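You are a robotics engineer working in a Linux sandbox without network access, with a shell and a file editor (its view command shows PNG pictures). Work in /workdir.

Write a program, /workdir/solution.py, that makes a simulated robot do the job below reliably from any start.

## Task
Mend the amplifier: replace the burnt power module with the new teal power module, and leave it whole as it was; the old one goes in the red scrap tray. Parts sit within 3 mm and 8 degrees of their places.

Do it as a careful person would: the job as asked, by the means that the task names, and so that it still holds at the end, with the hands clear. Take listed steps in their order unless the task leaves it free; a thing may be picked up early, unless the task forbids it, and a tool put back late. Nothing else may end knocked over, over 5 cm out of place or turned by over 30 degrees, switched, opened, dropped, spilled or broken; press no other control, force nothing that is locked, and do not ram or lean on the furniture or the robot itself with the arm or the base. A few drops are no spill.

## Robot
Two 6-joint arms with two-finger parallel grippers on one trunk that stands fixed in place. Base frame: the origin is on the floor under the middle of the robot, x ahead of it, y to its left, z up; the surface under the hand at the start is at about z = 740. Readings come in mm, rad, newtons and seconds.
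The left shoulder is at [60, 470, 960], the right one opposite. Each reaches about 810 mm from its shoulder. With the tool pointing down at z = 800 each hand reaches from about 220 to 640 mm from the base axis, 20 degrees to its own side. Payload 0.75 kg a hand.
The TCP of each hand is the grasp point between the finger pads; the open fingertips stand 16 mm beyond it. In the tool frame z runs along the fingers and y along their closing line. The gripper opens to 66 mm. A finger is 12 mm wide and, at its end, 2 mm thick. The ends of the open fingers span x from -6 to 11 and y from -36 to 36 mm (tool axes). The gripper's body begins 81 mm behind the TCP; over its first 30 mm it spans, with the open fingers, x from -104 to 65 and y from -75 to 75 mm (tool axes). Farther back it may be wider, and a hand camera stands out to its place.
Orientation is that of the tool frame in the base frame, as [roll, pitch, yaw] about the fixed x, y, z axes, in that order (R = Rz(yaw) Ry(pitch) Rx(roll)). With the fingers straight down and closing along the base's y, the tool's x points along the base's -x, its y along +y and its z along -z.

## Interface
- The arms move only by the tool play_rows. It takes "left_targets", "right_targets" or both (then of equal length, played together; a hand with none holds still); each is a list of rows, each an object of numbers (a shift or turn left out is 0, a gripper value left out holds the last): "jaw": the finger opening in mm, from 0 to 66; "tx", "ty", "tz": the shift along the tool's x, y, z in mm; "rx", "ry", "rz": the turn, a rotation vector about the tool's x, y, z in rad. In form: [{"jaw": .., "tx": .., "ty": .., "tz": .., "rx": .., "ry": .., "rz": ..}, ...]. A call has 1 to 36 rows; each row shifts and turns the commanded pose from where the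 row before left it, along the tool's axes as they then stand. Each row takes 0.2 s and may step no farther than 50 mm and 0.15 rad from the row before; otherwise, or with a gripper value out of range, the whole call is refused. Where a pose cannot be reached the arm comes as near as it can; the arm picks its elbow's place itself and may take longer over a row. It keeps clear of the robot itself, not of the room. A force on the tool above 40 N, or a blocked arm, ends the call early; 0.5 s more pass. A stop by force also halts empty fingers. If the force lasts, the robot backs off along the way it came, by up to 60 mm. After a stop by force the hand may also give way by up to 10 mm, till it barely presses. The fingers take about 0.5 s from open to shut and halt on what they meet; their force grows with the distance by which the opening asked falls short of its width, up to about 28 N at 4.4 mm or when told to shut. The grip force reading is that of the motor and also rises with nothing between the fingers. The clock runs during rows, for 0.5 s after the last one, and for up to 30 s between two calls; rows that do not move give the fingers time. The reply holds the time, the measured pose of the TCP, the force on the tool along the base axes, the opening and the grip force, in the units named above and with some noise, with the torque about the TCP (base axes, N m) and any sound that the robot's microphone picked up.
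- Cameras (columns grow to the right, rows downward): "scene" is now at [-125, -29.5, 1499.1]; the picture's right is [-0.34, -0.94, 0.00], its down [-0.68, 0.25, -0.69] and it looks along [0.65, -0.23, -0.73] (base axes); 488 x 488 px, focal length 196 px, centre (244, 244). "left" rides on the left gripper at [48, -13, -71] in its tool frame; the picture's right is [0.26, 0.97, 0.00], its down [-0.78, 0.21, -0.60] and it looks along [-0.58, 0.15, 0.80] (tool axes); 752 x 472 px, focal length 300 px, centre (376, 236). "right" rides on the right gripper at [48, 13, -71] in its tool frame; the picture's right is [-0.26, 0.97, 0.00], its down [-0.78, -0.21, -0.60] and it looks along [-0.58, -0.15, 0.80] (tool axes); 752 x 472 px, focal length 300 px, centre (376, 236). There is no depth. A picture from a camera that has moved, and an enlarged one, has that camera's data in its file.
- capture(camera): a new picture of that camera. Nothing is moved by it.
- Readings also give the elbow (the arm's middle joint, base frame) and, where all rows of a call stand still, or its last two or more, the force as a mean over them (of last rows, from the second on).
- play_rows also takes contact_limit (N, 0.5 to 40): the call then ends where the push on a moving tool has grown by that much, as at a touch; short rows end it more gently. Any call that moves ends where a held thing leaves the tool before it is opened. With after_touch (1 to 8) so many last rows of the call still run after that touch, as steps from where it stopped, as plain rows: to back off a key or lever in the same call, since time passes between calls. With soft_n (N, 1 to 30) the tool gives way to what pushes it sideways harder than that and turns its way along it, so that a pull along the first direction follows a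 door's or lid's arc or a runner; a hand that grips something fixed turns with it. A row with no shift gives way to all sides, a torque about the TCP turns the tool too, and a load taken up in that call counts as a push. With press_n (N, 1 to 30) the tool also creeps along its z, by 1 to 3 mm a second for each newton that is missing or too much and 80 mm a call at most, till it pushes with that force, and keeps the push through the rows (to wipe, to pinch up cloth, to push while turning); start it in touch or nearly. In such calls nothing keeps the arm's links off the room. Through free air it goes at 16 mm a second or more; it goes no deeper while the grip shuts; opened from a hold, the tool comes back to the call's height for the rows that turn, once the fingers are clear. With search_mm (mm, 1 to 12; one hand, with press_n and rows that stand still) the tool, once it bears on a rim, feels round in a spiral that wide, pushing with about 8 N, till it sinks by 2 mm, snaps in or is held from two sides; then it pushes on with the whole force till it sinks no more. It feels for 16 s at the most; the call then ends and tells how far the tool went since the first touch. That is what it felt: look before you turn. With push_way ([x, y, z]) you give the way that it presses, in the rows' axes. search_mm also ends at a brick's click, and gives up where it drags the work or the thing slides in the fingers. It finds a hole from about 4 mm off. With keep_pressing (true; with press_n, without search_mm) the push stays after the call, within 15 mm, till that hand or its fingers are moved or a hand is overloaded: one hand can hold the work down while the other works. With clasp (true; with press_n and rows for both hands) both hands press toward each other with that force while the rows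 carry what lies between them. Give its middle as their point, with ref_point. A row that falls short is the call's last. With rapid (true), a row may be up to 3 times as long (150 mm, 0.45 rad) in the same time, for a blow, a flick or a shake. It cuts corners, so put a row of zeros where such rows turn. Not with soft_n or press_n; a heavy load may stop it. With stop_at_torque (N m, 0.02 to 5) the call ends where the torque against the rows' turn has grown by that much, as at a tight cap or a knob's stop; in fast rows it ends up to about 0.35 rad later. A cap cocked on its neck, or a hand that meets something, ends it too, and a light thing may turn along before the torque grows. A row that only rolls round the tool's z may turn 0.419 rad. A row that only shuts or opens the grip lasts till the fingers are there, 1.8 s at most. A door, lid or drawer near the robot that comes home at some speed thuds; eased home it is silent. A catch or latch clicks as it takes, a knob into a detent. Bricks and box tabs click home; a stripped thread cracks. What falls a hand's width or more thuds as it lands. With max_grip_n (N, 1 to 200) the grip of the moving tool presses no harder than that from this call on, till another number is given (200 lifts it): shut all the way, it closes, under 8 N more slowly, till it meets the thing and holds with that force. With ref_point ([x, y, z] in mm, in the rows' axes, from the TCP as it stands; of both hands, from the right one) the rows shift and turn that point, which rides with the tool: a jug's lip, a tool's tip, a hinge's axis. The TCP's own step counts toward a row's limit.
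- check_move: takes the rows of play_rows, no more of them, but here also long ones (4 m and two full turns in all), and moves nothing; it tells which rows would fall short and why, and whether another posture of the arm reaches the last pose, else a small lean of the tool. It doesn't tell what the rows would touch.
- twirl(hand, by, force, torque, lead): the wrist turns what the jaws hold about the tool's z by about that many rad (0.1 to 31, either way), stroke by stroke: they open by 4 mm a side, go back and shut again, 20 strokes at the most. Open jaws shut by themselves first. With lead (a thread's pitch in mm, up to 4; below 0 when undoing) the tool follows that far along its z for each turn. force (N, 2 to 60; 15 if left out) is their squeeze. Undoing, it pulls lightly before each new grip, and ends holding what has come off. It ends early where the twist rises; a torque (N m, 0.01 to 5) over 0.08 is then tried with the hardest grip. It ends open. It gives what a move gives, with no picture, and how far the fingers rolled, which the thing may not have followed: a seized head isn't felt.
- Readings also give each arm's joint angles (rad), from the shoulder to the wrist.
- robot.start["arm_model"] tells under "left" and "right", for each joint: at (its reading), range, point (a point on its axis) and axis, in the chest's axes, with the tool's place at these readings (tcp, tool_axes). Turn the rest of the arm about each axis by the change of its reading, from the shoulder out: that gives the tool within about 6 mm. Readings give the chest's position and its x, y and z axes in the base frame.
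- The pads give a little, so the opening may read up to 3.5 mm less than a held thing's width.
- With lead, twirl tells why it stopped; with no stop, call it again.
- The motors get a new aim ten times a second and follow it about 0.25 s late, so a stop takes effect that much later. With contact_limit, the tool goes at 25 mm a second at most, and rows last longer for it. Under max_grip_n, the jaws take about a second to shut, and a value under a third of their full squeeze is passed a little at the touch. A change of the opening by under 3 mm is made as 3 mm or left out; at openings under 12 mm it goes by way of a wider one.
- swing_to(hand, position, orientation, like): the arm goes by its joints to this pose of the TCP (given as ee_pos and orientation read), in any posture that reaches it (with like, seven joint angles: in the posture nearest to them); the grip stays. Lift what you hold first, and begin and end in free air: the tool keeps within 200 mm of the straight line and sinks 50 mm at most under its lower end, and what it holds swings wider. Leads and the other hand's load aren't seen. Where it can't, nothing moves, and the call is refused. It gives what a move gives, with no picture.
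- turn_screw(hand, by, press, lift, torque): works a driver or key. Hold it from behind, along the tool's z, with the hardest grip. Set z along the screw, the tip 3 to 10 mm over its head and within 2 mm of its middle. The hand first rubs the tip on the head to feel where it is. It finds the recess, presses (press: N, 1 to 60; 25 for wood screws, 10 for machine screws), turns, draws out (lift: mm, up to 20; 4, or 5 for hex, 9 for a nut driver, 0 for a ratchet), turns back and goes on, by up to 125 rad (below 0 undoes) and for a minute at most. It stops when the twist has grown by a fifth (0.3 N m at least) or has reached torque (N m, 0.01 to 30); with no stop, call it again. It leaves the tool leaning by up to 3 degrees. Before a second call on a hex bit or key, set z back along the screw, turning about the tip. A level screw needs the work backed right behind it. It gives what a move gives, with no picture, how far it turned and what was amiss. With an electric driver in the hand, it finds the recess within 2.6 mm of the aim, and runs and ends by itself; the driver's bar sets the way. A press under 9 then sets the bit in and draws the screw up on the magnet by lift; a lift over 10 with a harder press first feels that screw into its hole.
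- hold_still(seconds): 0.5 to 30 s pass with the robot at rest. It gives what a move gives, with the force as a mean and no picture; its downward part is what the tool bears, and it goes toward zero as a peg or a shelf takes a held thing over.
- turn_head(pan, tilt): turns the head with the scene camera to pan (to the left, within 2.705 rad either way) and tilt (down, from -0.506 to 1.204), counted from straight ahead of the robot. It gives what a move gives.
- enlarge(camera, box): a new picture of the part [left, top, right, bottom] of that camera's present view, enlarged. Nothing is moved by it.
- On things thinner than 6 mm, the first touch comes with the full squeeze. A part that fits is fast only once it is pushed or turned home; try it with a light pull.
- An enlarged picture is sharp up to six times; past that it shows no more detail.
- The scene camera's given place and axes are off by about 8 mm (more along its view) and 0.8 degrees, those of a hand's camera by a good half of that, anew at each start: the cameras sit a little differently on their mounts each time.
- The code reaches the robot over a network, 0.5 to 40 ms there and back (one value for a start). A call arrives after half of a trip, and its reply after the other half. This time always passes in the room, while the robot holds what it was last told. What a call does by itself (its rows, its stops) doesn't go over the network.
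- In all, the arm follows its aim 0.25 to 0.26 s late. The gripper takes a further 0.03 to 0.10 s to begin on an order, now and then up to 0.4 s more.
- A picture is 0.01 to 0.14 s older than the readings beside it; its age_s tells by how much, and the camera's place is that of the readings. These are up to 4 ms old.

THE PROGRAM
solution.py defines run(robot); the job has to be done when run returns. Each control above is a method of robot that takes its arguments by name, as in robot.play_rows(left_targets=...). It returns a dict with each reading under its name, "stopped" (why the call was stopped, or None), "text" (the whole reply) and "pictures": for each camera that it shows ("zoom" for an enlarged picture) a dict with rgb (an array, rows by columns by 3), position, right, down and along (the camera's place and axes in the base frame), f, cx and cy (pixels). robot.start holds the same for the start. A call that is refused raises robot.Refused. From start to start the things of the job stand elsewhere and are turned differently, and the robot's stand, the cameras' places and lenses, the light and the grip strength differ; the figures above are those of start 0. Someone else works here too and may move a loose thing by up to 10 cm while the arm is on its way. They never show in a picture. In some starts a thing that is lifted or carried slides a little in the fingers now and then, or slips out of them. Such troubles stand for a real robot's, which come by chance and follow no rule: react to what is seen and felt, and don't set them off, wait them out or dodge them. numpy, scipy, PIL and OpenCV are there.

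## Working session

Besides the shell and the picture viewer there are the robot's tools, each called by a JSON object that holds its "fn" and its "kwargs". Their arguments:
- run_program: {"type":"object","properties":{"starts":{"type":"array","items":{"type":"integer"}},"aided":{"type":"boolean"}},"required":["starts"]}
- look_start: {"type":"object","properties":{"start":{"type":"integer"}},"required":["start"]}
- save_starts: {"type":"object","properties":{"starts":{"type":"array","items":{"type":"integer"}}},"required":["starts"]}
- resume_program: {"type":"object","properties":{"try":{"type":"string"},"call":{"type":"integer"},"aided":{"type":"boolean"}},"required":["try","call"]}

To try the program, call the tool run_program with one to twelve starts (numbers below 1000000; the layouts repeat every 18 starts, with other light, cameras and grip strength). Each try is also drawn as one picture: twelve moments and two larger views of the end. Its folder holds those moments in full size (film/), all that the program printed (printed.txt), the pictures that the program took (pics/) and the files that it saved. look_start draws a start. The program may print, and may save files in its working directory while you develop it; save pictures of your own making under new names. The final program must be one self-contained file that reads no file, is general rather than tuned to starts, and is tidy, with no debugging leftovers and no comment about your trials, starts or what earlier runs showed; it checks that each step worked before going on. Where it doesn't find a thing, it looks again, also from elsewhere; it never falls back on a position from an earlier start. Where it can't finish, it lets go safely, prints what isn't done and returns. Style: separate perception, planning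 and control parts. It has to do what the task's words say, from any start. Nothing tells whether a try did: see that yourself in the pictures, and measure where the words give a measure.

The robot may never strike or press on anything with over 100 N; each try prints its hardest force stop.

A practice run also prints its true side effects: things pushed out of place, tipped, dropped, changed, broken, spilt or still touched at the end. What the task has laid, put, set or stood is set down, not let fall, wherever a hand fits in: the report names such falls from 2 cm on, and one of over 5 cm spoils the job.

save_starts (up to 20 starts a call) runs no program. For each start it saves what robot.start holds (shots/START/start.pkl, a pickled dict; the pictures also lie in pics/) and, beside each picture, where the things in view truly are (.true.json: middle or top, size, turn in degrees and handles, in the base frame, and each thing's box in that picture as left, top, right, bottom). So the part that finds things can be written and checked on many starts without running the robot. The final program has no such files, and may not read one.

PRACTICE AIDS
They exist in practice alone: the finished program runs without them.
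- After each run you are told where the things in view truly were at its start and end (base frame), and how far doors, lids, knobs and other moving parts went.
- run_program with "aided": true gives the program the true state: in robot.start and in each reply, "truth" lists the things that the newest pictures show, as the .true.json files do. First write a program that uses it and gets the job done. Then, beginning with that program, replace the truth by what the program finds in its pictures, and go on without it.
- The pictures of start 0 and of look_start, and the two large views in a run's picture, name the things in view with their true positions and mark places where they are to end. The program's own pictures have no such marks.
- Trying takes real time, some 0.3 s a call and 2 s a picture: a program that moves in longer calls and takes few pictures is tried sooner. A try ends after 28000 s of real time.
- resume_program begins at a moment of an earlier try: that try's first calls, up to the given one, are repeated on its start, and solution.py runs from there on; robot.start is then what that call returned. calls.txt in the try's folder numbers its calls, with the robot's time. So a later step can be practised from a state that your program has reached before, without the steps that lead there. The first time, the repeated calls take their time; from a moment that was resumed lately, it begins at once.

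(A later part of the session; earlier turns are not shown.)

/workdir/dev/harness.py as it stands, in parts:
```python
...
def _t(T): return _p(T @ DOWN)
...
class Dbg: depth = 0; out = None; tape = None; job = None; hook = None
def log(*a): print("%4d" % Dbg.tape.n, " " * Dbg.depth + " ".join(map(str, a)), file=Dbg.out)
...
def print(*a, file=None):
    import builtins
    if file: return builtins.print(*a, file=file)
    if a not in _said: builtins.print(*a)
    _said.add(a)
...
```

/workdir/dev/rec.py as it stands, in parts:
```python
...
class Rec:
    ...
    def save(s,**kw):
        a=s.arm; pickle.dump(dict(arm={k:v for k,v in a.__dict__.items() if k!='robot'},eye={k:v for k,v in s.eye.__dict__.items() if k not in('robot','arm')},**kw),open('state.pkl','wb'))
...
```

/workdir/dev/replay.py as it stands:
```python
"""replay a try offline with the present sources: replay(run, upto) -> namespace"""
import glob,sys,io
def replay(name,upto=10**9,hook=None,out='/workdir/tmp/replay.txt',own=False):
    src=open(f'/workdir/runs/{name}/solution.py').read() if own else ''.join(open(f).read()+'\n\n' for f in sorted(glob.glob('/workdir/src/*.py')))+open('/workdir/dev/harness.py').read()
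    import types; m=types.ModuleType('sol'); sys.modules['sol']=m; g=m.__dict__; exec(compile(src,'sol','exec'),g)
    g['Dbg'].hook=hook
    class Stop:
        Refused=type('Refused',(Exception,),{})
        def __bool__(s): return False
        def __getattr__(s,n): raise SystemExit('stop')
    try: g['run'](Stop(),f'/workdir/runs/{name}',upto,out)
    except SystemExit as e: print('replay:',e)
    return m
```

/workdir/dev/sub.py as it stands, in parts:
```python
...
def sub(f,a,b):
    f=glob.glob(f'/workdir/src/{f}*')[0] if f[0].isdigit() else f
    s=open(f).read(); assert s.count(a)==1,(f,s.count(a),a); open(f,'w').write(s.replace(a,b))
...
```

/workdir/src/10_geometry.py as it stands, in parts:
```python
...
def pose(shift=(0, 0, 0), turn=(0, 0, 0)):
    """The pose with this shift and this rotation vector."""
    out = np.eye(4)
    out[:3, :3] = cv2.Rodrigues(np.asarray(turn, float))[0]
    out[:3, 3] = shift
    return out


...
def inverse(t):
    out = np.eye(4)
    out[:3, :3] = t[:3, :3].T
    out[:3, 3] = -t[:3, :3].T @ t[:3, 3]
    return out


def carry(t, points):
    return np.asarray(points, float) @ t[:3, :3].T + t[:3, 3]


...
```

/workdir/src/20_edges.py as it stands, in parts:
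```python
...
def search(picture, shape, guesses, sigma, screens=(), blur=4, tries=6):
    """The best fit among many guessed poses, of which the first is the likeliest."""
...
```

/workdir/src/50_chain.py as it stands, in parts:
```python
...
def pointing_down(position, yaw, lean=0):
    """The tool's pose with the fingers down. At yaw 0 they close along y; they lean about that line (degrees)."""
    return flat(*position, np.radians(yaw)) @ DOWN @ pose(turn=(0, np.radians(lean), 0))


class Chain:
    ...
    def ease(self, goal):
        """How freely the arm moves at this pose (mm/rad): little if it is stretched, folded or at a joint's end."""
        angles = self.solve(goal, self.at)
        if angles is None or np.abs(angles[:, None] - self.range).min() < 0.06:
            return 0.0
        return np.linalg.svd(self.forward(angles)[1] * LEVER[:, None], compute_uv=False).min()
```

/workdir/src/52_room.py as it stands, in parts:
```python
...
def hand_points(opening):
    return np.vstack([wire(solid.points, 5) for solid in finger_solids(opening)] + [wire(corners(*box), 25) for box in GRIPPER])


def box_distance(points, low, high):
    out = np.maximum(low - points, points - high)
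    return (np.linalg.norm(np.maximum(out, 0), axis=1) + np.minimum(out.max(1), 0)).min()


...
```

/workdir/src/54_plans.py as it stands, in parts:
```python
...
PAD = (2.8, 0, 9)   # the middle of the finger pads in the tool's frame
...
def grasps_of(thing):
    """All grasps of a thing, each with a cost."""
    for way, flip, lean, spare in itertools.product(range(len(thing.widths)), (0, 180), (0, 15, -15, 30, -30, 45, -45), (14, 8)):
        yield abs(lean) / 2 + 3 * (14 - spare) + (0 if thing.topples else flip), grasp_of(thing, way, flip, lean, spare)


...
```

View /workdir/runs/030_start83/film.png

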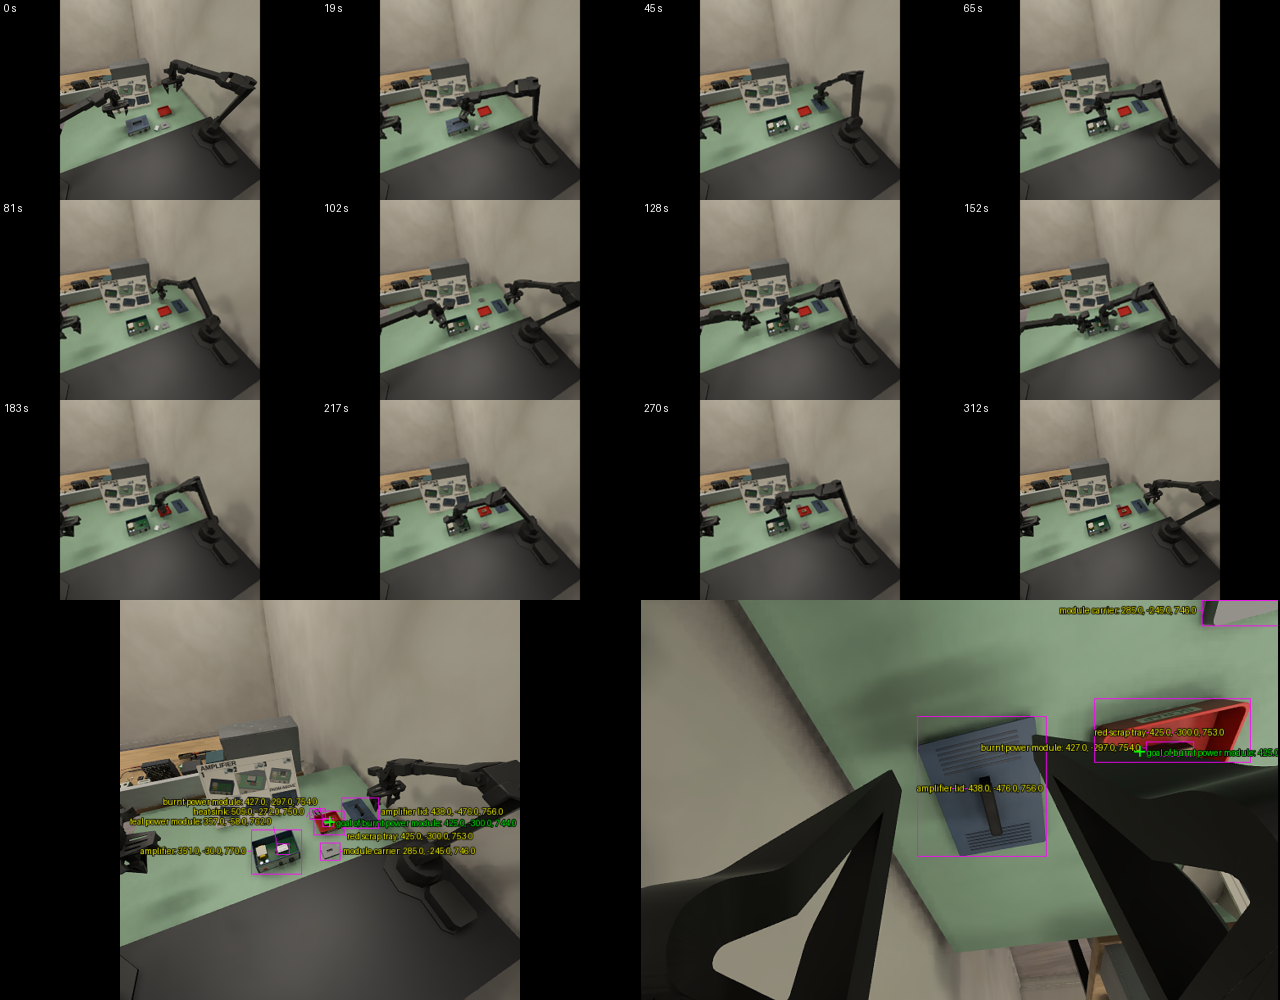

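```bash
cd /workdir && cat > dev/t47.py <<'E'
import sys,time,numpy as np
from replay import replay
m=replay('030_start83',212,own=True); job=m.Dbg.job; room=job.room; h=job.right; chain=h.chain
for t,a in room.poses.items(): print(t.name,m._t(a))
print([ (m._t(a),b) for a,b in room.fixtures[3:]])
at=room.poses[m.SINK]
for c,g in m.grasps_of(m.SINK):
    out=[]
    for back in (0,35):
        tool=at@g.tool@m.pose((0,0,-back)); pts=m.carry(tool,m.hand_points(g.opening))
        per={t.name[4:9]:round(min(m.box_distance(m.carry(m.inverse(a),pts),*b) for b in t.boxes),1) for t,a in room.poses.items() if t is not m.SINK}
        per={k:v for k,v in per.items() if v<10}
        fx=[round(m.box_distance(m.carry(m.inverse(a),pts),*b),1) for a,b in room.fixtures]
        out.append((per,fx[0],fx[3:],round(chain.ease(tool),1)))
    print(c,m._t(g.tool),g.opening,out)
E
PYTHONPATH=$PYTHONPATH:dev:. python3 dev/t47.py 2>&1 | sed 's/np.float64//g'; ls runs/030_start83/pics | tail -30
```

```text
refit the heat sink: stopped in row 6 (right hand): the held thing left the tool; the commanded pose is now the measured one
refit the heat sink: the fingers cannot get at the heat sink
replay: stop
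the amplifier [359.0 -31.9 799.9 y0.0 t180.0]
the scrap tray [426.3 -302.9 764.7 y0.0 t180.0]
the carrier [286.3 -248.6 752.0 y0.0 t180.0]
the lid [437.4 -480.1 746.6 y0.0 t180.0]
the burnt module [427.9 -300.1 763.9 y0.0 t180.0]
the new module [359.2 -59.9 772.5 y0.0 t180.0]
the heat sink [505.6 -276.3 739.0 y0.0 t180.0]
[('[571.9 -218.8 740.0 y-3.4 t162.0]', ((0, -10, 0), (100, (398.2993701540978), 290)))]
0.0 [0.0 2.8 21.5 y90.0 t0.0] 54 [({'scrap': (-2.4)}, (3.9), [(28.5)], (47.9)), ({}, (38.9), [(36.4)], (48.1))]
18.0 [0.0 2.8 21.5 y90.0 t0.0] 48 [({'scrap': (-2.4)}, (3.9), [(28.5)], (47.9)), ({}, (38.9), [(36.4)], (48.1))]
7.5 [0.0 5.0 20.5 y90.0 t15.0] 54 [({'scrap': (-2.4)}, (2.7), [(14.1)], (44.5)), ({}, (36.5), [(24.2)], (44.1))]
25.5 [0.0 5.0 20.5 y90.0 t15.0] 48 [({'scrap': (-2.5)}, (2.7), [(14.1)], (44.5)), ({}, (36.5), [(24.2)], (44.1))]
7.5 [0.0 0.4 21.9 y90.0 t15.0] 54 [({'scrap': (-2.5)}, (2.7), [(50.6)], (40.8)), ({}, (36.5), [(63.6)], (43.7))]
25.5 [0.0 0.4 21.9 y90.0 t15.0] 48 [({'scrap': (-2.3)}, (2.7), [(50.6)], (40.8)), ({}, (36.5), [(63.6)], (43.7))]
15.0 [0.0 6.9 18.9 y90.0 t30.0] 54 [({'scrap': (-2.5)}, (2.1), [(8.2)], (39.9)), ({'scrap': (7.8)}, (32.4), [(16.9)], (37.7))]
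33.0 [0.0 6.9 18.9 y90.0 t30.0] 48 [({'scrap': (-2.4)}, (2.1), [(8.2)], (39.9)), ({'scrap': (8.8)}, (32.4), [(16.9)], (37.7))]
15.0 [-0.0 -2.1 21.7 y90.0 t30.0] 54 [({'scrap': (-2.5)}, (2.1), [(55.3)], (35.4)), ({'scrap': (7.7)}, (32.4), [(75.3)], (38.3))]
33.0 [-0.0 -2.1 21.7 y90.0 t30.0] 48 [({'scrap': (-2.2)}, (2.1), [(57.0)], (35.4)), ({'scrap': (7.7)}, (32.4), [(76.9)], (38.3))]
22.5 [0.0 8.3 16.9 y90.0 t45.0] 54 [({'scrap': (-2.4)}, (-0.4), [(1.2)], 0.0), ({'scrap': (2.8)}, (24.3), [(7.9)], 0.0)]
40.5 [0.0 8.3 16.9 y90.0 t45.0] 48 [({'scrap': (-2.5)}, (-0.4), [(1.2)], 0.0), ({'scrap': (5.2)}, (24.3), [(7.9)], 0.0)]
22.5 [-0.0 -4.4 20.8 y90.0 t45.0] 54 [({'scrap': (-2.4), 'burnt': (2.6)}, (2.1), [(55.1)], (37.4)), ({'scrap': (2.1)}, (26.9), [(80.3)], (40.0))]
40.5 [-0.0 -4.4 20.8 y90.0 t45.0] 48 [({'scrap': (-2.1), 'burnt': (4.9)}, (2.1), [(56.9)], (37.4)), ({'scrap': (2.2)}, (26.9), [(81.8)], (40.0))]
180.0 [-0.0 -2.8 21.5 y-90.0 t0.0] 54 [({'scrap': (-2.5)}, (3.9), [(33.0)], (48.2)), ({}, (38.9), [(40.2)], (48.5))]
198.0 [-0.0 -2.8 21.5 y-90.0 t0.0] 48 [({'scrap': (-2.5)}, (3.9), [(33.0)], (48.2)), ({}, (38.9), [(40.2)], (48.5))]
187.5 [-0.0 -5.0 20.5 y-90.0 t15.0] 54 [({'scrap': (-2.4)}, (2.7), [(50.4)], (40.5)), ({}, (36.5), [(63.7)], (43.4))]
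205.5 [-0.0 -5.0 20.5 y-90.0 t15.0] 48 [({'scrap': (-2.4)}, (2.7), [(51.7)], (40.5)), ({}, (36.5), [(65.2)], (43.4))]
187.5 [-0.0 -0.4 21.9 y-90.0 t15.0] 54 [({'scrap': (-2.4)}, (2.7), [(15.5)], (45.0)), ({}, (36.5), [(24.9)], (44.7))]
205.5 [-0.0 -0.4 21.9 y-90.0 t15.0] 48 [({'scrap': (-2.4)}, (2.7), [(15.5)], (45.0)), ({}, (36.5), [(24.9)], (44.7))]
195.0 [-0.0 -6.9 18.9 y-90.0 t30.0] 54 [({'scrap': (-2.3)}, (2.1), [(55.3)], (35.3)), ({'scrap': (7.7)}, (32.4), [(75.2)], (38.2))]
213.0 [-0.0 -6.9 18.9 y-90.0 t30.0] 48 [({'scrap': (-2.4)}, (2.1), [(57.0)], (35.3)), ({'scrap': (7.7)}, (32.4), [(76.8)], (38.2))]
195.0 [0.0 2.1 21.7 y-90.0 t30.0] 54 [({'scrap': (-2.4)}, (2.1), [(9.2)], (40.7)), ({'scrap': (7.8)}, (32.4), [(17.9)], (38.6))]
213.0 [0.0 2.1 21.7 y-90.0 t30.0] 48 [({'scrap': (-2.3)}, (2.1), [(9.2)], (40.7)), ({'scrap': (8.7)}, (32.4), [(17.9)], (38.6))]
202.5 [-0.0 -8.3 16.9 y-90.0 t45.0] 54 [({'scrap': (-2.2), 'lid': (2.7)}, (-0.4), [(55.1)], (37.5)), ({'scrap': (2.2)}, (24.3), [(80.3)], (40.0))]
220.5 [-0.0 -8.3 16.9 y-90.0 t45.0] 48 [({'scrap': (-2.4), 'lid': (2.7)}, (-0.4), [(56.8)], (37.5)), ({'scrap': (2.2)}, (24.3), [(81.7)], (40.0))]
202.5 [0.0 4.4 20.8 y-90.0 t45.0] 54 [({'scrap': (-2.5)}, (2.1), [(2.5)], (32.9)), ({'scrap': (2.7)}, (26.9), [(9.2)], 0.0)]
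220.5 [0.0 4.4 20.8 y-90.0 t45.0] 48 [({'scrap': (-2.2)}, (2.1), [(2.5)], (32.9)), ({'scrap': (5.1)}, (26.9), [(9.2)], 0.0)]
232_zoom.json
232_zoom.png
239_right.json
239_right.png
242_right.json
242_right.png
246_right.json
246_right.png
248_right.json
248_right.png
253_right.json
253_right.png
255_right.json
255_right.png
259_right.json
259_right.png
261_right.json
261_right.png
266_right.json
266_right.png
268_right.json
268_right.png
272_right.json
272_right.png
274_right.json
274_right.png
279_right.json
279_right.png
281_right.json
281_right.png
```

```bash
cd /workdir && ls runs/030_start83/pics | grep png | awk -F_ '$1>200' | head -12; python3 - <<'E'
from PIL import Image
import glob
fs=sorted(glob.glob('/workdir/runs/030_start83/pics/2[3-4]*right.png'))
print(fs)
im=Image.open(fs[1]); im=im.resize((im.width*2,im.height*2),Image.LANCZOS); im.save('/workdir/tmp/m.png')
E
```

```text
209_right.png
210_zoom.png
212_right.png
214_right.png
218_zoom.png
228_zoom.png
232_zoom.png
239_right.png
242_right.png
246_right.png
248_right.png
253_right.png
['/workdir/runs/030_start83/pics/239_right.png', '/workdir/runs/030_start83/pics/242_right.png', '/workdir/runs/030_start83/pics/246_right.png', '/workdir/runs/030_start83/pics/248_right.png']
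```

View /workdir/tmp/m.png

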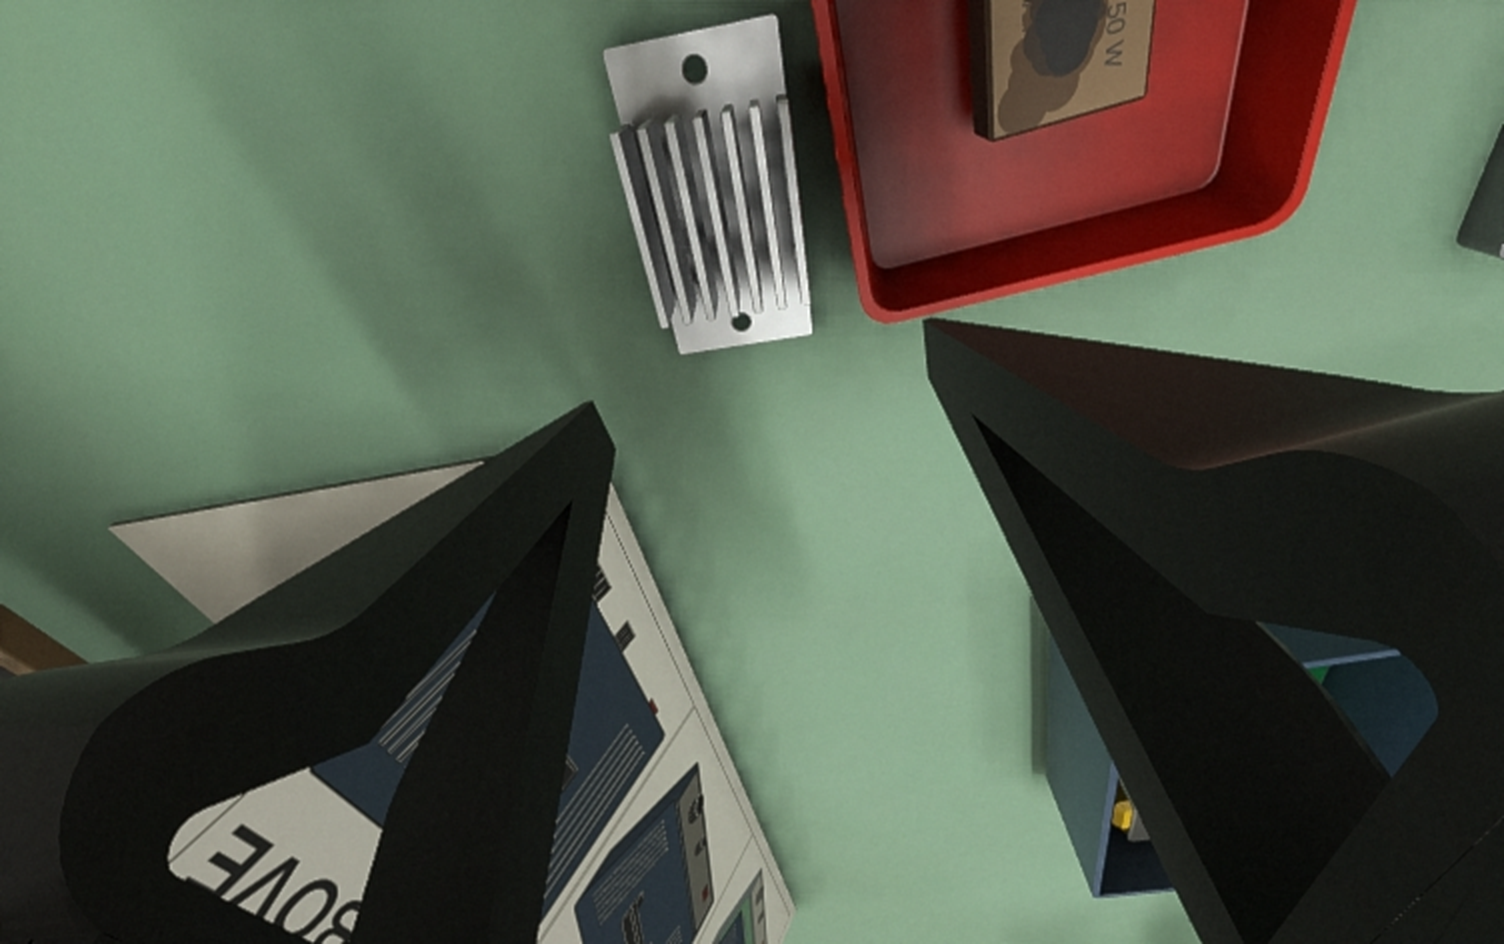

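```bash
cd /workdir && cat dev/harness.py | head -150; cat dev/x2.py; cat build.py; cat dev/sub.py
```

```text
# ======================= development harness (not part of the program) =======================
import os, pickle, time, traceback
np.set_printoptions(precision=1, suppress=True, linewidth=220, floatmode="fixed")
class Tape:
    """Records all replies; can replay the first calls of an earlier try."""
    def __init__(s, robot, source=None, upto=10**9):
        s.robot, s.n, s.tape, s.source, s.upto, s.truth = robot, 0, [], source, upto, {}
        s.Refused = robot.Refused if robot else type("Refused", (Exception,), {})
        if source: s.old = pickle.load(open(source + "/tape.pkl", "rb"))
        s.start = s.dress(s.old[0], 0) if source else robot.start
        s.keep("start", {}, s.start)
    def dress(s, rec, n):
        r = dict(rec[2]); r["pictures"] = {k: {**v, "rgb": cv2.imdecode(v["png"], 1)} for k, v in r.get("pictures", {}).items()}; return r
    def keep(s, name, kw, r):
        q = dict(r); q["pictures"] = {k: {**{a: b for a, b in v.items() if a != "rgb"}, "png": v["png"] if "png" in v else cv2.imencode(".png", np.ascontiguousarray(v["rgb"]))[1]} for k, v in (r.get("pictures") or {}).items()}
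        s.tape.append((name, kw, q))
        for t in r.get("truth") or []:
            if "centre" in t: s.truth[t["name"]] = (s.n, t)
    def __getattr__(s, name):
        def call(**kw):
            s.n += 1
            if s.source and s.n <= s.upto:
                if s.n >= len(s.old): raise SystemExit("end of tape")
                if s.old[s.n][0] != name: raise SystemExit(f"tape differs at {s.n}: {s.old[s.n][0]} / {name}")
                if "refused" in s.old[s.n][2]: s.tape.append(s.old[s.n]); raise s.Refused(s.old[s.n][2]["refused"])
                r = s.dress(s.old[s.n], s.n)
            else:
                try: r = getattr(s.robot, name)(**kw)
                except s.Refused as e:
                    s.tape.append((name, kw, {"refused": str(e)})); raise
            s.keep(name, kw, r); return r
        return call
TRUE = {"the lid": "amplifier lid", "the amplifier": "amplifier", "the new module": "teal power module", "the burnt module": "burnt power module",
        "the heat sink": "heat sink", "the scrap tray": "red scrap tray", "the carrier": "module carrier"}
def _p(T): return "[%.1f %.1f %.1f y%.1f t%.1f]" % (*T[:3, 3], np.degrees(yaw_of(T)), np.degrees(tilt_of(T)))
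def _t(T): return _p(T @ DOWN)
def _d(v): v = np.array(v); v[3:] = np.degrees(v[3:]); return " ".join("%.1f" % x for x in v)
def _f(v):
    if isinstance(v, Thing): return v.name[4:]
    if isinstance(v, np.ndarray) and v.shape == (4, 4): return _p(v) if v[2, 2] > 0 else "T" + _t(v)
    if isinstance(v, Grasp): return f"grasp{_t(v.tool)} w{v.width} o{v.opening} {v.fits_case}"
    if isinstance(v, (int, float, bool, str, np.floating, np.bool_, type(None))): return str(v)
    return "."
class Dbg: depth = 0; out = None; tape = None; job = None; hook = None
def log(*a): print("%4d" % Dbg.tape.n, " " * Dbg.depth + " ".join(map(str, a)), file=Dbg.out)
def _wrap(owner, name, after=None, enter=True):
    fn = owner[name] if isinstance(owner, dict) else getattr(owner, name)
    def w(*a, **k):
        if enter: log(name, *[x for x in map(_f, a) if x != "."]); Dbg.depth += 1
        try: r = fn(*a, **k)
        except Exception as e:
            if not getattr(e, "told", 0): log("!!", name, repr(e)[:300]); e.told = 1
            raise
        finally: Dbg.depth -= enter
        if after: after(r, *a, **k)
        return r
    if isinstance(owner, dict): owner[name] = w
    else: setattr(owner, name, w)
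def _arm(tag):
    def after(r, arm, goal=None, *a, **k):
        goal = a[-1] if tag == "glide" and a else goal
        log(arm.side[0], tag, *([a[0]] if tag == "lean" else []), _t(arm.tool), "miss", _d(gap(goal, arm.tool)) if isinstance(goal, np.ndarray) else "", "F", arm.force.round().astype(int), "w", arm.opening, *([r] if r is not None else []), *(arm.sounds[-1:] if tag == "lean" else []))
    return after
def _truth(thing):
    n, t = Dbg.tape.truth.get(TRUE[thing.name], (None, None))
    return "" if t is None or n != Dbg.tape.n else "true(%.0f %.0f %.0f y%.0f t%.0f)" % (*t["centre"], wrap(t["yaw"] + 90, 180), t["tilt"])
_said = set()
def print(*a, file=None):
    import builtins
    if file: return builtins.print(*a, file=file)
    if a not in _said: builtins.print(*a)
    _said.add(a)
def install():
    for n in ("glide", "settle", "lean", "jaws"): _wrap(Arm, n, _arm(n), False)
    for n, v in list(vars(Job).items()):
        if callable(v) and n not in ("__init__", "run", "guesses", "reachable_place"): _wrap(Job, n)
    for n, v in list(vars(Hand).items()):
        if callable(v) and n not in ("__init__", "look", "travel", "check_grip", "confirm", "first_reachable"): _wrap(Hand, n)
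    _wrap(Hand, "check_grip", lambda r, h: log("grip", _d(six(h.grasp.tool @ h.grip)), "load", _p(h.load), _truth(h.held)), False)
    _wrap(Hand, "confirm", None, False)
    def loc(r, v, thing, *a, **k): v.best = max(getattr(v, "best", (0, 0)), (round(r.share, 2), r.count)); v.fits = getattr(v, "fits", []) + [(thing, r)]
    _wrap(View, "locate", loc, False)
    def spot(r, v, thing, *a, **k):
        log("spot", _f(thing), _f(r), v.best, len(v.fits), _truth(thing)); v.best = (0, 0)
        if Dbg.hook: Dbg.hook(v, thing, r)
    _wrap(View, "spot", spot, False)
    g = globals()
    _wrap(g, "plan_grasp", lambda r, *a: log(_f(r)), False)
    _wrap(g, "fit_offsets", lambda r, *a: log("offsets", np.degrees(r[0]), _p(r[1]), "miss %.1f" % r[2]), False)
_run = run
def run(robot, source=None, upto=10**9, out="log.txt"):
    source, upto = (source, upto) if source else globals().get("RESUME", (None, 0))
    Dbg.out = open(out, "w", buffering=1); Dbg.tape = Tape(robot, source, upto); install()
    try:
        Dbg.job = Job(Dbg.tape); Dbg.job.run()
    except Exception:
        log(traceback.format_exc()); print(traceback.format_exc()[-400:])
    finally:
        if robot: pickle.dump(Dbg.tape.tape, open("tape.pkl", "wb"))
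        log("cpu", time.process_time())
# dev only: open the fingers once in mid-air, to practise the recovery
import os
_DROPS = {}
_lift = Hand.lift
def _drop_lift(self, start):
    key = (self.held.name, self.room.is_aside.__self__.poses and bool(is_near(self.origin, self.held.seated(self.room.poses[CASE]), 8, 10)))
    seed = int(abs(self.arm.robot.start["left_ee_pos"][0] * 10))
    which = [(SINK.name, True), (OLD.name, True), (NEW.name, False), (SINK.name, False), (LID.name, True), (NEW.name, False)][seed % 6]
    if key == which and key not in _DROPS:
        _DROPS[key] = 1
        rng = np.random.default_rng(seed)
        self.arm.glide(raised(start, 25), pace=10)
        self.arm.glide(shifted(start, (*rng.uniform(-8, 8, 2), rng.uniform(35, 55))) @ pose(turn=(0, rng.uniform(-.12, .12), 0)), pace=10)
        self.arm.jaws(self.grasp.width + 6); self.arm.jaws(self.grasp.width + 6); self.arm.glide(raised(self.arm.tool, 25)); self.arm.jaws(0)
        log("DROP", key); print("DROP", key)
        raise Trouble("dropped")
    return _lift(self, start)
Hand.lift = _drop_lift
import glob,sys,os
src=''.join(open(f).read().rstrip('\n')+'\n\n\n' for f in sorted(glob.glob('/workdir/src/*.py'))).rstrip('\n')+'\n'
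if 'clean' not in sys.argv:
    if os.environ.get('EXTRA'): src+=open(os.environ['EXTRA']).read()
    src+=open('/workdir/dev/harness.py').read()
    if len(sys.argv)>2: src+=f'\nRESUME=("/workdir/runs/{sys.argv[1]}",{sys.argv[2]})\n'
open('/workdir/solution.py','w').write(src)
import glob
def sub(f,a,b):
    f=glob.glob(f'/workdir/src/{f}*')[0] if f[0].isdigit() else f
    s=open(f).read(); assert s.count(a)==1,(f,s.count(a),a); open(f,'w').write(s.replace(a,b))
def cut(f,a,b,new):
    f=glob.glob(f'/workdir/src/{f}*')[0] if f[0].isdigit() else f
    s=open(f).read(); i=s.index(a); j=s.index(b,i+1) if b else len(s); open(f,'w').write(s[:i]+new+s[j:])
```

```bash
cd /workdir && cat > dev/t48.py <<'E'
import glob,re,sys,collections
cnt=collections.Counter(); 
for f in sorted(glob.glob('runs/0*/log.txt')):
    r=f.split('/')[1]
    if int(r[:3])<int(sys.argv[1]) or r[:3]=='027': continue
    held=None; ev=[]
    for l in open(f):
        m=re.search(r'close_on (\w+ ?\w*?) grasp',l)
        if m: held=m.group(1); cnt['pick',held]+=1
        m=re.search(r' grip (\S+) (\S+) (\S+) ',l)
        if m:
            v=[float(x) for x in m.groups()]
            if abs(v[2])>2.2: ev.append(f'{held}:{v[2]}'); cnt['slide',held]+=1
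        if 'left the tool' in l and '!!' in l: ev.append(f'OUT {held}'); cnt['out',held]+=1
    if ev: print(r,ev)
print(sorted(cnt.items()))
E
python3 dev/t48.py 20
```

```text
024_start1 ['None:-6.9', 'None:-5.1']
024_start13 ['None:-6.1', 'None:-3.3', 'None:-3.3', 'None:-4.4', 'None:-4.5', 'None:-5.6', 'None:-3.7']
024_start16 ['None:-4.9', 'None:-4.9']
024_start17 ['None:-3.9', 'None:-3.9', 'None:-2.5', 'None:-2.5', 'None:-3.0', 'None:-5.5', 'None:-4.9', 'None:-8.7']
024_start3 ['OUT None', 'OUT None', 'OUT None']
024_start9 ['None:-3.1', 'None:-5.9', 'None:-5.9']
026_start37 ['lid:-3.7', 'OUT lid']
026_start41 ['lid:-6.9', 'lid:-6.9']
028_start56 ['burnt module:-6.5', 'new module:-8.3', 'new module:-8.3', 'heat sink:-2.6', 'heat sink:-2.5']
028_start61 ['heat sink:-2.4']
028_start65 ['OUT heat sink', 'heat sink:-4.2']
029_start69 ['heat sink:2.6', 'heat sink:2.3', 'heat sink:-4.7']
029_start72 ['OUT lid', 'lid:-3.5', 'lid:-3.5']
029_start73 ['lid:-5.0']
029_start74 ['lid:-4.9', 'lid:-4.8']
029_start75 ['lid:2.3', 'lid:2.3']
029_start76 ['burnt module:-2.6', 'new module:-6.4', 'new module:-6.4']
029_start77 ['burnt module:-2.6', 'heat sink:-2.9', 'heat sink:-2.7', 'heat sink:-2.7']
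030_start83 ['OUT heat sink']
030_start86 ['OUT heat sink', 'heat sink:-7.8', 'heat sink:-7.8', 'OUT lid']
030_start88 ['lid:-9.9']
030_start89 ['lid:-4.1', 'lid:-10.9', 'lid:-10.8']
030_start91 ['lid:-3.5', 'heat sink:-4.2']Traceback (most recent call last):
  File "/workdir/dev/t48.py", line 16, in <module>
    print(sorted(cnt.items()))
          ~~~~~~^^^^^^^^^^^^^
TypeError: '<' not supported between instances of 'str' and 'NoneType'
```

```bash
cd /workdir && grep -n "widths\|\.grasp\b" src/*.py | grep -v "self.grasp\|hand.grasp\|right.grasp" ; PYTHONPATH=$PYTHONPATH:dev:. python3 - <<'E'
from sub import sub,cut
sub('35','''    widths: tuple = ()      # where fingers can take it: across, and perhaps along
    grasp: float = 0.0      # the TCP's height above its origin then
''','''    holds: tuple = ()       # its width and the TCP's height above its origin, taken across and perhaps along
''')
sub('35','widths=(32, 44), grasp=3)','holds=((32, 3), (44, 3)))')
sub('35','widths=(40,), grasp=21.5)','holds=((40, 21.5), (46, 24)))')
sub('35','widths=(14,), grasp=21.5)','holds=((14, 21.5),))')
sub('54','''    tool = pointing_down((0, 0, thing.grasp - PAD[2]), 90 * (1 - way) + flip, lean) @ pose(np.negative(PAD))
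    width = thing.widths[way]
''','''    width, height = thing.holds[way]
    tool = pointing_down((0, 0, height - PAD[2]), 90 * (1 - way) + flip, lean) @ pose(np.negative(PAD))
''')
sub('54','range(len(thing.widths))','range(len(thing.holds))')
E
python3 build.py 030_start83 206; python3 dev/t45.py 030 2>&1 | tail -8
```

```text
src/35_things.py:20:    widths: tuple = ()      # where fingers can take it: across, and perhaps along
src/35_things.py:48:              topples=True, seat=(0, -28, -27.4), entry=8, widths=(32, 44), grasp=3)
src/35_things.py:52:             ((*PALE[:2], 0.2),), seat=(0, -28, -27.6), entry=10, widths=(40,), grasp=21.5)
src/35_things.py:54:            ((0.05, 0.32, 0.1),), seat=(0, 0, 2.0), entry=6, widths=(14,), grasp=21.5)
src/54_plans.py:67:    tool = pointing_down((0, 0, thing.grasp - PAD[2]), 90 * (1 - way) + flip, lean) @ pose(np.negative(PAD))
src/54_plans.py:68:    width = thing.widths[way]
src/54_plans.py:74:    for way, flip, lean, spare in itertools.product(range(len(thing.widths)), (0, 180), (0, 15, -15, 30, -30, 45, -45), (14, 8)):
miss at entry 50/90/100% [0.8 1.9 2.5] 34
```

{"fn": "resume_program", "kwargs": {"try": "030_start83", "call": 206, "aided": true}}

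```text
start 83: the program ran to its end; ended at 417 s after 124 calls; force stops 0; side effects: none; picture: runs/031_start83/film.png
truly, at the start (base frame, mm): teal power module middle [281.0, -169.0, 750.0], turned 140.0 degrees; amplifier lid middle [355.0, -30.0, 810.0], turned -90.0 degrees; red scrap tray top [425.0, -300.0, 744.0], turned -90.0 degrees; amplifier middle [349.0, -30.0, 770.0], turned -90.0 degrees; red scrap tray middle [425.0, -300.0, 753.0], turned -90.0 degrees; module carrier middle [285.0, -245.0, 746.0], turned -90.0 degrees; leaflet middle [674.0, -9.0, 873.0], turned -93.0 degrees
truly, at the end (base frame, mm): heat sink middle [357.0, -58.0, 782.0], turned -89.0 degrees; amplifier lid middle [356.0, -30.0, 810.0], turned -89.0 degrees; burnt power module middle [427.0, -297.0, 754.0], turned 90.0 degrees; red scrap tray top [425.0, -300.0, 744.0], turned -90.0 degrees; red scrap tray middle [425.0, -300.0, 753.0], turned -90.0 degrees; module carrier middle [285.0, -245.0, 746.0], turned -90.0 degrees; amplifier middle [350.0, -31.0, 770.0], turned -89.0 degrees
refit the heat sink: stopped in row 6 (right hand): the held thing left the tool; the commanded pose is now the measured one
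The amplifier is mended.
```

```bash
cd /workdir && cat dev/t45.py; python3 dev/t45.py 030 2>&1 | tail -40;  for s in 80 84; do grep -A14 "push_home" runs/030_start$s/log.txt | cut -c1-150 | grep -v "glide\|jaws\|let_go\|back_off\|fit \|observe\|spot"; done
```

```text
import sys,glob,re,pickle,numpy as np
np.set_printoptions(precision=1,suppress=True,linewidth=200)
E={'new':8,'hea':10,'lid':6}; allv=[]
for f in sorted(sum((glob.glob(f'runs/{a}*/log.txt') for a in sys.argv[1:]),[])):
    L=open(f).read().split('\n'); out=[]; part=None
    for i,l in enumerate(L):
        m=re.search(r' seat (\w+)',l)
        if m: part=m.group(1)[:3]
        m=re.search(r'grip .* load \[(\S+) (\S+) (\S+)',l)
        if m: load=np.array([float(x) for x in m.groups()]); rel=load-tool
        m=re.search(r' r \w+ (?:-?\d+ )?\[(\S+) (\S+) (\S+)',l)
        if m: tool=np.array([float(x) for x in m.groups()])
        m=re.search(r'push_home \[(\S+) (\S+) (\S+)',l)
        if m:
            seat=np.array([float(x) for x in m.groups()]); rows=[]
            for k in L[i+1:]:
                m=re.search(r'lean (-?\d+) \[(\S+) (\S+) (\S+) ',k)
                if not m: break
                rows.append([float(x) for x in m.groups()])
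            r=np.array(rows); off=r[:,1:]+rel-seat; j=np.abs(off[:,2]-E[part]).argmin(); allv.append(off[j,:2])
            out.append('%s n%d F%d (%.1f %.1f)%s'%(part,len(r),-r[-1,0],*off[j,:2],'' if 'snap' in L[i+len(r)] else ' NOSNAP'))
    if os.environ.get('V') if (os:=__import__('os')) else 0 or 0: print(f[5:16],' | '.join(out))
    elif any('NOSNAP' in o for o in out): print(f[5:16],' | '.join(out))
print('miss at entry 50/90/100%',np.percentile(np.abs(allv).max(1),[50,90,100]),len(allv))
miss at entry 50/90/100% [0.8 1.9 2.5] 34
 176    push_home [399.0 -48.8 773.0 y2.0 t0.0]
 177     r lean -1 [399.7 -45.1 787.6 y92.3 t0.6] miss -0.7 -0.9 -0.7 -0.3 -0.0 -0.0 F [3 3 3] w 30.8
 178     r lean -1 [399.9 -46.1 785.8 y92.3 t0.6] miss -1.4 -0.5 -1.2 -0.3 0.0 -0.0 F [2 3 4] w 30.8
 179     r lean -1 [399.5 -46.5 783.5 y92.3 t0.6] miss -1.7 0.0 -0.7 -0.2 0.0 -0.0 F [2 4 4] w 30.8
 180     r lean -1 [399.1 -46.6 781.7 y92.3 t0.7] miss -1.6 0.5 -1.2 -0.2 -0.1 0.0 F [-4 -5  5] w 30.8
 181     r lean -1 [399.1 -46.5 780.9 y92.3 t0.7] miss -1.7 0.8 -2.2 -0.3 -0.0 0.0 F [-5 -4  6] w 30.8
 182     r lean -1 [399.1 -46.5 780.4 y92.3 t0.7] miss -1.7 1.2 -2.5 -0.2 -0.0 0.0 F [-6 -7  7] w 30.8
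 183     r lean -4 [399.2 -46.5 779.6 y92.3 t0.8] miss -1.9 1.6 -2.2 -0.2 -0.2 0.0 F [-11 -15  11] w 30.8
 184     r lean -7 [398.9 -46.6 778.5 y92.3 t0.7] miss -1.6 1.6 -1.9 -0.0 -0.0 0.0 F [ -7 -10  13] w 30.8
 185     r lean -7 [399.0 -46.6 778.4 y92.2 t0.7] miss -1.7 1.6 -2.9 0.0 -0.0 0.1 F [-4 -5 13] w 30.8
 186     r lean -10 [399.4 -46.4 777.7 y92.2 t0.6] miss -2.1 1.4 -2.3 -0.0 0.0 0.1 F [ 1  2 16] w 30.8
 187     r lean -13 [399.1 -46.6 774.6 y92.2 t0.6] miss -1.8 1.6 0.1 0.0 0.0 0.2 F [-4 -4 17] w 30.8 snap
--
 222    push_home [398.7 -48.9 772.7 y2.0 t0.0]
 223     r lean -1 [398.3 -45.6 807.2 y92.0 t0.8] miss 0.4 -0.0 0.1 0.2 -0.1 -0.0 F [3 3 4] w 39.0
 224     r lean -1 [398.4 -46.1 803.5 y91.9 t0.9] miss 0.5 0.5 0.7 0.3 -0.2 0.0 F [1 0 3] w 39.0
 225     r lean -1 [398.5 -45.9 799.8 y91.9 t0.9] miss 0.6 0.7 0.7 0.3 -0.2 0.1 F [-3 -3  3] w 39.0
 226     r lean -1 [398.9 -45.8 796.1 y91.9 t0.9] miss 0.2 0.6 0.7 0.3 -0.2 0.1 F [-1 -1  4] w 39.0
 227     r lean -1 [399.1 -45.7 794.8 y91.8 t0.8] miss 0.0 0.5 -1.1 0.2 -0.1 0.2 F [-4 -3  6] w 39.0
 228     r lean -1 [399.2 -45.7 794.7 y91.8 t0.8] miss -0.1 0.5 -1.0 0.2 -0.1 0.2 F [-4 -3  7] w 39.0
 229     r lean -4 [399.2 -45.7 794.4 y91.9 t0.7] miss -0.1 0.5 -0.7 0.0 0.0 0.1 F [-2  0 13] w 39.0
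 230     r lean -7 [399.2 -45.7 794.4 y91.9 t0.7] miss -0.1 0.5 -0.7 0.0 0.0 0.1 F [-2 -1 14] w 39.0
 231     r lean -10 [398.9 -45.8 793.8 y91.8 t0.7] miss 0.2 0.6 -0.1 0.0 0.0 0.1 F [ 5  8 16] w 39.0 snap
--
 262    push_home [397.8 -21.2 802.1 y2.0 t0.0]
 263     r lean -1 [398.3 -18.4 831.0 y92.1 t0.7] miss -0.6 -0.9 0.6 0.1 -0.0 -0.0 F [2 4 3] w 11.8
 264     r lean -1 [397.9 -19.2 827.2 y92.1 t0.8] miss -0.5 -0.8 0.9 0.1 -0.1 0.0 F [3 5 3] w 11.8
 265     r lean -1 [397.7 -19.5 824.3 y92.0 t0.6] miss -0.5 -0.6 -0.2 -0.0 -0.0 0.0 F [3 4 4] w 11.8
 266     r lean -1 [397.7 -19.5 823.2 y92.0 t0.7] miss -0.5 -0.6 -0.9 0.1 -0.0 0.0 F [ 0 -2  4] w 11.8
 267     r lean -1 [397.7 -19.4 823.1 y92.0 t0.7] miss -0.4 -0.7 -0.8 0.1 -0.0 0.0 F [ 0 -2  6] w 11.8
 268     r lean -4 [397.6 -19.7 823.1 y92.1 t0.6] miss -0.4 -0.4 -0.8 -0.0 -0.0 -0.0 F [-11 -14   4] w 11.8
 269     r lean -7 [397.8 -19.6 822.9 y92.1 t0.5] miss -0.6 -0.5 -0.5 -0.0 0.1 0.0 F [-6 -8 10] w 11.8
 270     r lean -10 [397.8 -19.6 823.0 y92.1 t0.5] miss -0.6 -0.5 -0.6 -0.0 0.1 -0.0 F [-2 -1 12] w 11.8
 271     r lean -13 [397.9 -19.6 822.8 y92.1 t0.5] miss -0.7 -0.5 -0.4 -0.0 0.1 0.0 F [ 7  9 16] w 11.8
 272     r lean -16 [397.9 -19.6 822.8 y92.1 t0.5] miss -0.7 -0.5 -0.4 -0.0 0.1 0.0 F [-4 -5 18] w 11.8
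 273     r lean -19 [397.7 -19.4 821.9 y92.1 t0.5] miss -0.5 -0.7 0.5 -0.0 0.1 0.0 F [-4 -5 18] w 11.8 snap
 177    push_home [404.6 -58.7 772.3 y-0.2 t0.0]
 178     r lean -1 [405.6 -54.7 788.8 y89.9 t1.0] miss -1.0 -1.8 -1.9 -0.1 0.3 0.1 F [3 2 3] w 30.9
 179     r lean -1 [403.4 -57.4 784.2 y89.9 t1.0] miss 0.4 -0.4 1.6 0.2 0.1 0.1 F [1 1 2] w 30.9
 180     r lean -1 [402.7 -58.1 780.6 y89.9 t1.2] miss 1.9 0.9 0.6 0.5 -0.2 0.1 F [ -9 -13   3] w 30.9
 181     r lean -1 [404.2 -56.9 779.6 y90.0 t1.1] miss 1.7 0.8 -2.0 0.4 0.0 -0.1 F [-10 -12   6] w 30.9
 182     r lean -1 [404.3 -56.1 779.2 y90.0 t1.1] miss 1.8 0.3 -2.6 0.3 0.0 -0.1 F [-13 -16   8] w 30.9
 183     r lean -4 [404.4 -56.1 779.2 y90.0 t1.1] miss 1.9 -0.0 -3.0 0.3 0.0 -0.1 F [-10 -12  10] w 30.9
 184     r lean -7 [404.4 -56.1 779.1 y90.0 t1.1] miss 2.0 -0.3 -2.9 0.3 0.0 -0.1 F [-10 -13  14] w 30.9
 185     r lean -10 [404.3 -56.2 776.9 y90.0 t1.0] miss 2.2 -0.5 -0.8 0.2 0.1 -0.1 F [ -8 -11  14] w 30.9
 186     r lean -10 [404.4 -56.1 776.8 y90.0 t1.0] miss 2.1 -0.6 -2.9 0.2 0.0 -0.1 F [ -8 -10  15] w 30.9
 187     r lean -13 [404.3 -56.8 773.4 y89.9 t1.1] miss 2.2 0.1 0.4 0.4 -0.0 0.1 F [ -7 -10  14] w 30.9 snap
--
 230    push_home [404.7 -58.6 772.4 y-0.2 t0.0]
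 231     r lean -1 [405.5 -54.4 809.1 y89.7 t0.3] miss -0.8 -1.1 -1.6 -0.2 0.2 0.1 F [2 3 4] w 38.9
 232     r lean -1 [405.2 -56.1 806.5 y89.7 t0.3] miss -1.2 -0.2 -0.4 -0.2 0.2 0.1 F [2 5 4] w 38.9
 233     r lean -1 [404.8 -56.8 804.5 y89.7 t0.3] miss -1.2 0.9 -1.0 -0.2 0.2 0.1 F [0 0 3] w 38.9
 234     r lean -1 [404.4 -56.8 802.8 y89.8 t0.3] miss -0.9 1.8 -1.3 -0.0 0.1 0.1 F [-2 -2  5] w 38.9
 235     r lean -1 [404.1 -56.2 801.2 y89.8 t0.3] miss -0.5 2.1 -1.4 -0.2 0.2 0.1 F [-6 -6  4] w 38.9
 236     r lean -1 [404.2 -56.1 797.5 y89.8 t0.3] miss -0.2 2.4 0.7 -0.0 0.1 0.1 F [-8 -9  3] w 38.9
 237     r lean -1 [404.1 -56.1 794.5 y89.8 t0.3] miss -0.1 2.4 0.0 -0.0 0.1 0.1 F [-6 -7  5] w 38.9
 238     r lean -1 [404.2 -56.0 794.5 y89.8 t0.3] miss -0.2 2.3 -1.1 -0.0 0.1 0.1 F [-6 -7  7] w 38.9
 239     r lean -4 [404.8 -55.5 794.2 y89.9 t0.5] miss -0.8 1.8 -0.8 0.1 0.1 -0.1 F [-11 -13   7] w 38.9
 240     r lean -7 [404.8 -55.4 794.1 y89.9 t0.5] miss -0.8 1.7 -0.7 0.1 0.1 -0.1 F [-1 -1 12] w 38.9
 241     r lean -10 [404.9 -55.4 794.0 y89.8 t0.5] miss -0.9 1.7 -0.6 0.1 0.1 0.1 F [ 0  0 15] w 38.9
 242     r lean -13 [404.9 -55.3 793.8 y89.8 t0.5] miss -0.9 1.6 -0.4 0.1 0.1 0.1 F [ 3  5 19] w 38.9
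 243     r lean -16 [404.3 -55.4 793.2 y89.8 t0.6] miss -0.3 1.7 0.2 0.2 0.1 0.1 F [ 3  3 19] w 38.9 snap
--
 280    push_home [404.1 -30.8 801.8 y-0.2 t0.0]
 281     r lean -1 [403.3 -29.3 830.1 y89.8 t1.6] miss 0.8 1.4 4.7 0.6 -0.5 0.0 F [7 8 1] w 13.3
 282     r lean -1 [403.9 -28.5 827.8 y89.8 t1.3] miss 0.9 1.8 -0.7 0.4 -0.3 0.0 F [-6 -8  2] w 13.3
 283     r lean -1 [404.4 -28.0 824.8 y89.8 t1.3] miss 0.6 1.9 0.0 0.4 -0.3 0.0 F [-12 -15   1] w 13.3
 284     r lean -1 [404.7 -27.5 824.4 y89.9 t1.2] miss 0.3 1.4 -1.3 0.3 -0.3 -0.0 F [-10 -13   2] w 13.3
 285     r lean -4 [404.8 -27.6 823.7 y89.9 t1.1] miss 0.2 1.5 -0.7 0.3 -0.2 -0.0 F [-6 -7  8] w 13.3
 286     r lean -7 [404.8 -27.6 823.6 y89.9 t1.1] miss 0.2 1.5 -0.6 0.3 -0.2 -0.0 F [-5 -6 11] w 13.3
 287     r lean -10 [404.9 -27.6 823.4 y89.9 t1.0] miss 0.1 1.5 -0.4 0.2 -0.1 -0.1 F [ 6  8 16] w 13.3
 288     r lean -13 [404.8 -27.7 823.4 y89.9 t1.1] miss 0.2 1.6 -0.4 0.3 -0.1 -0.1 F [-11 -13  14] w 13.3
 289     r lean -16 [404.5 -27.9 822.3 y89.9 t1.2] miss 0.5 1.8 0.8 0.4 -0.2 -0.0 F [ 5  5 19] w 13.3 snap
```

```bash
cd /workdir && python3 build.py && du -sh runs && df -h . | tail -1
```

```text
6.0G	runs
/dev/vda        252G  8.2G   73G  11% /
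```

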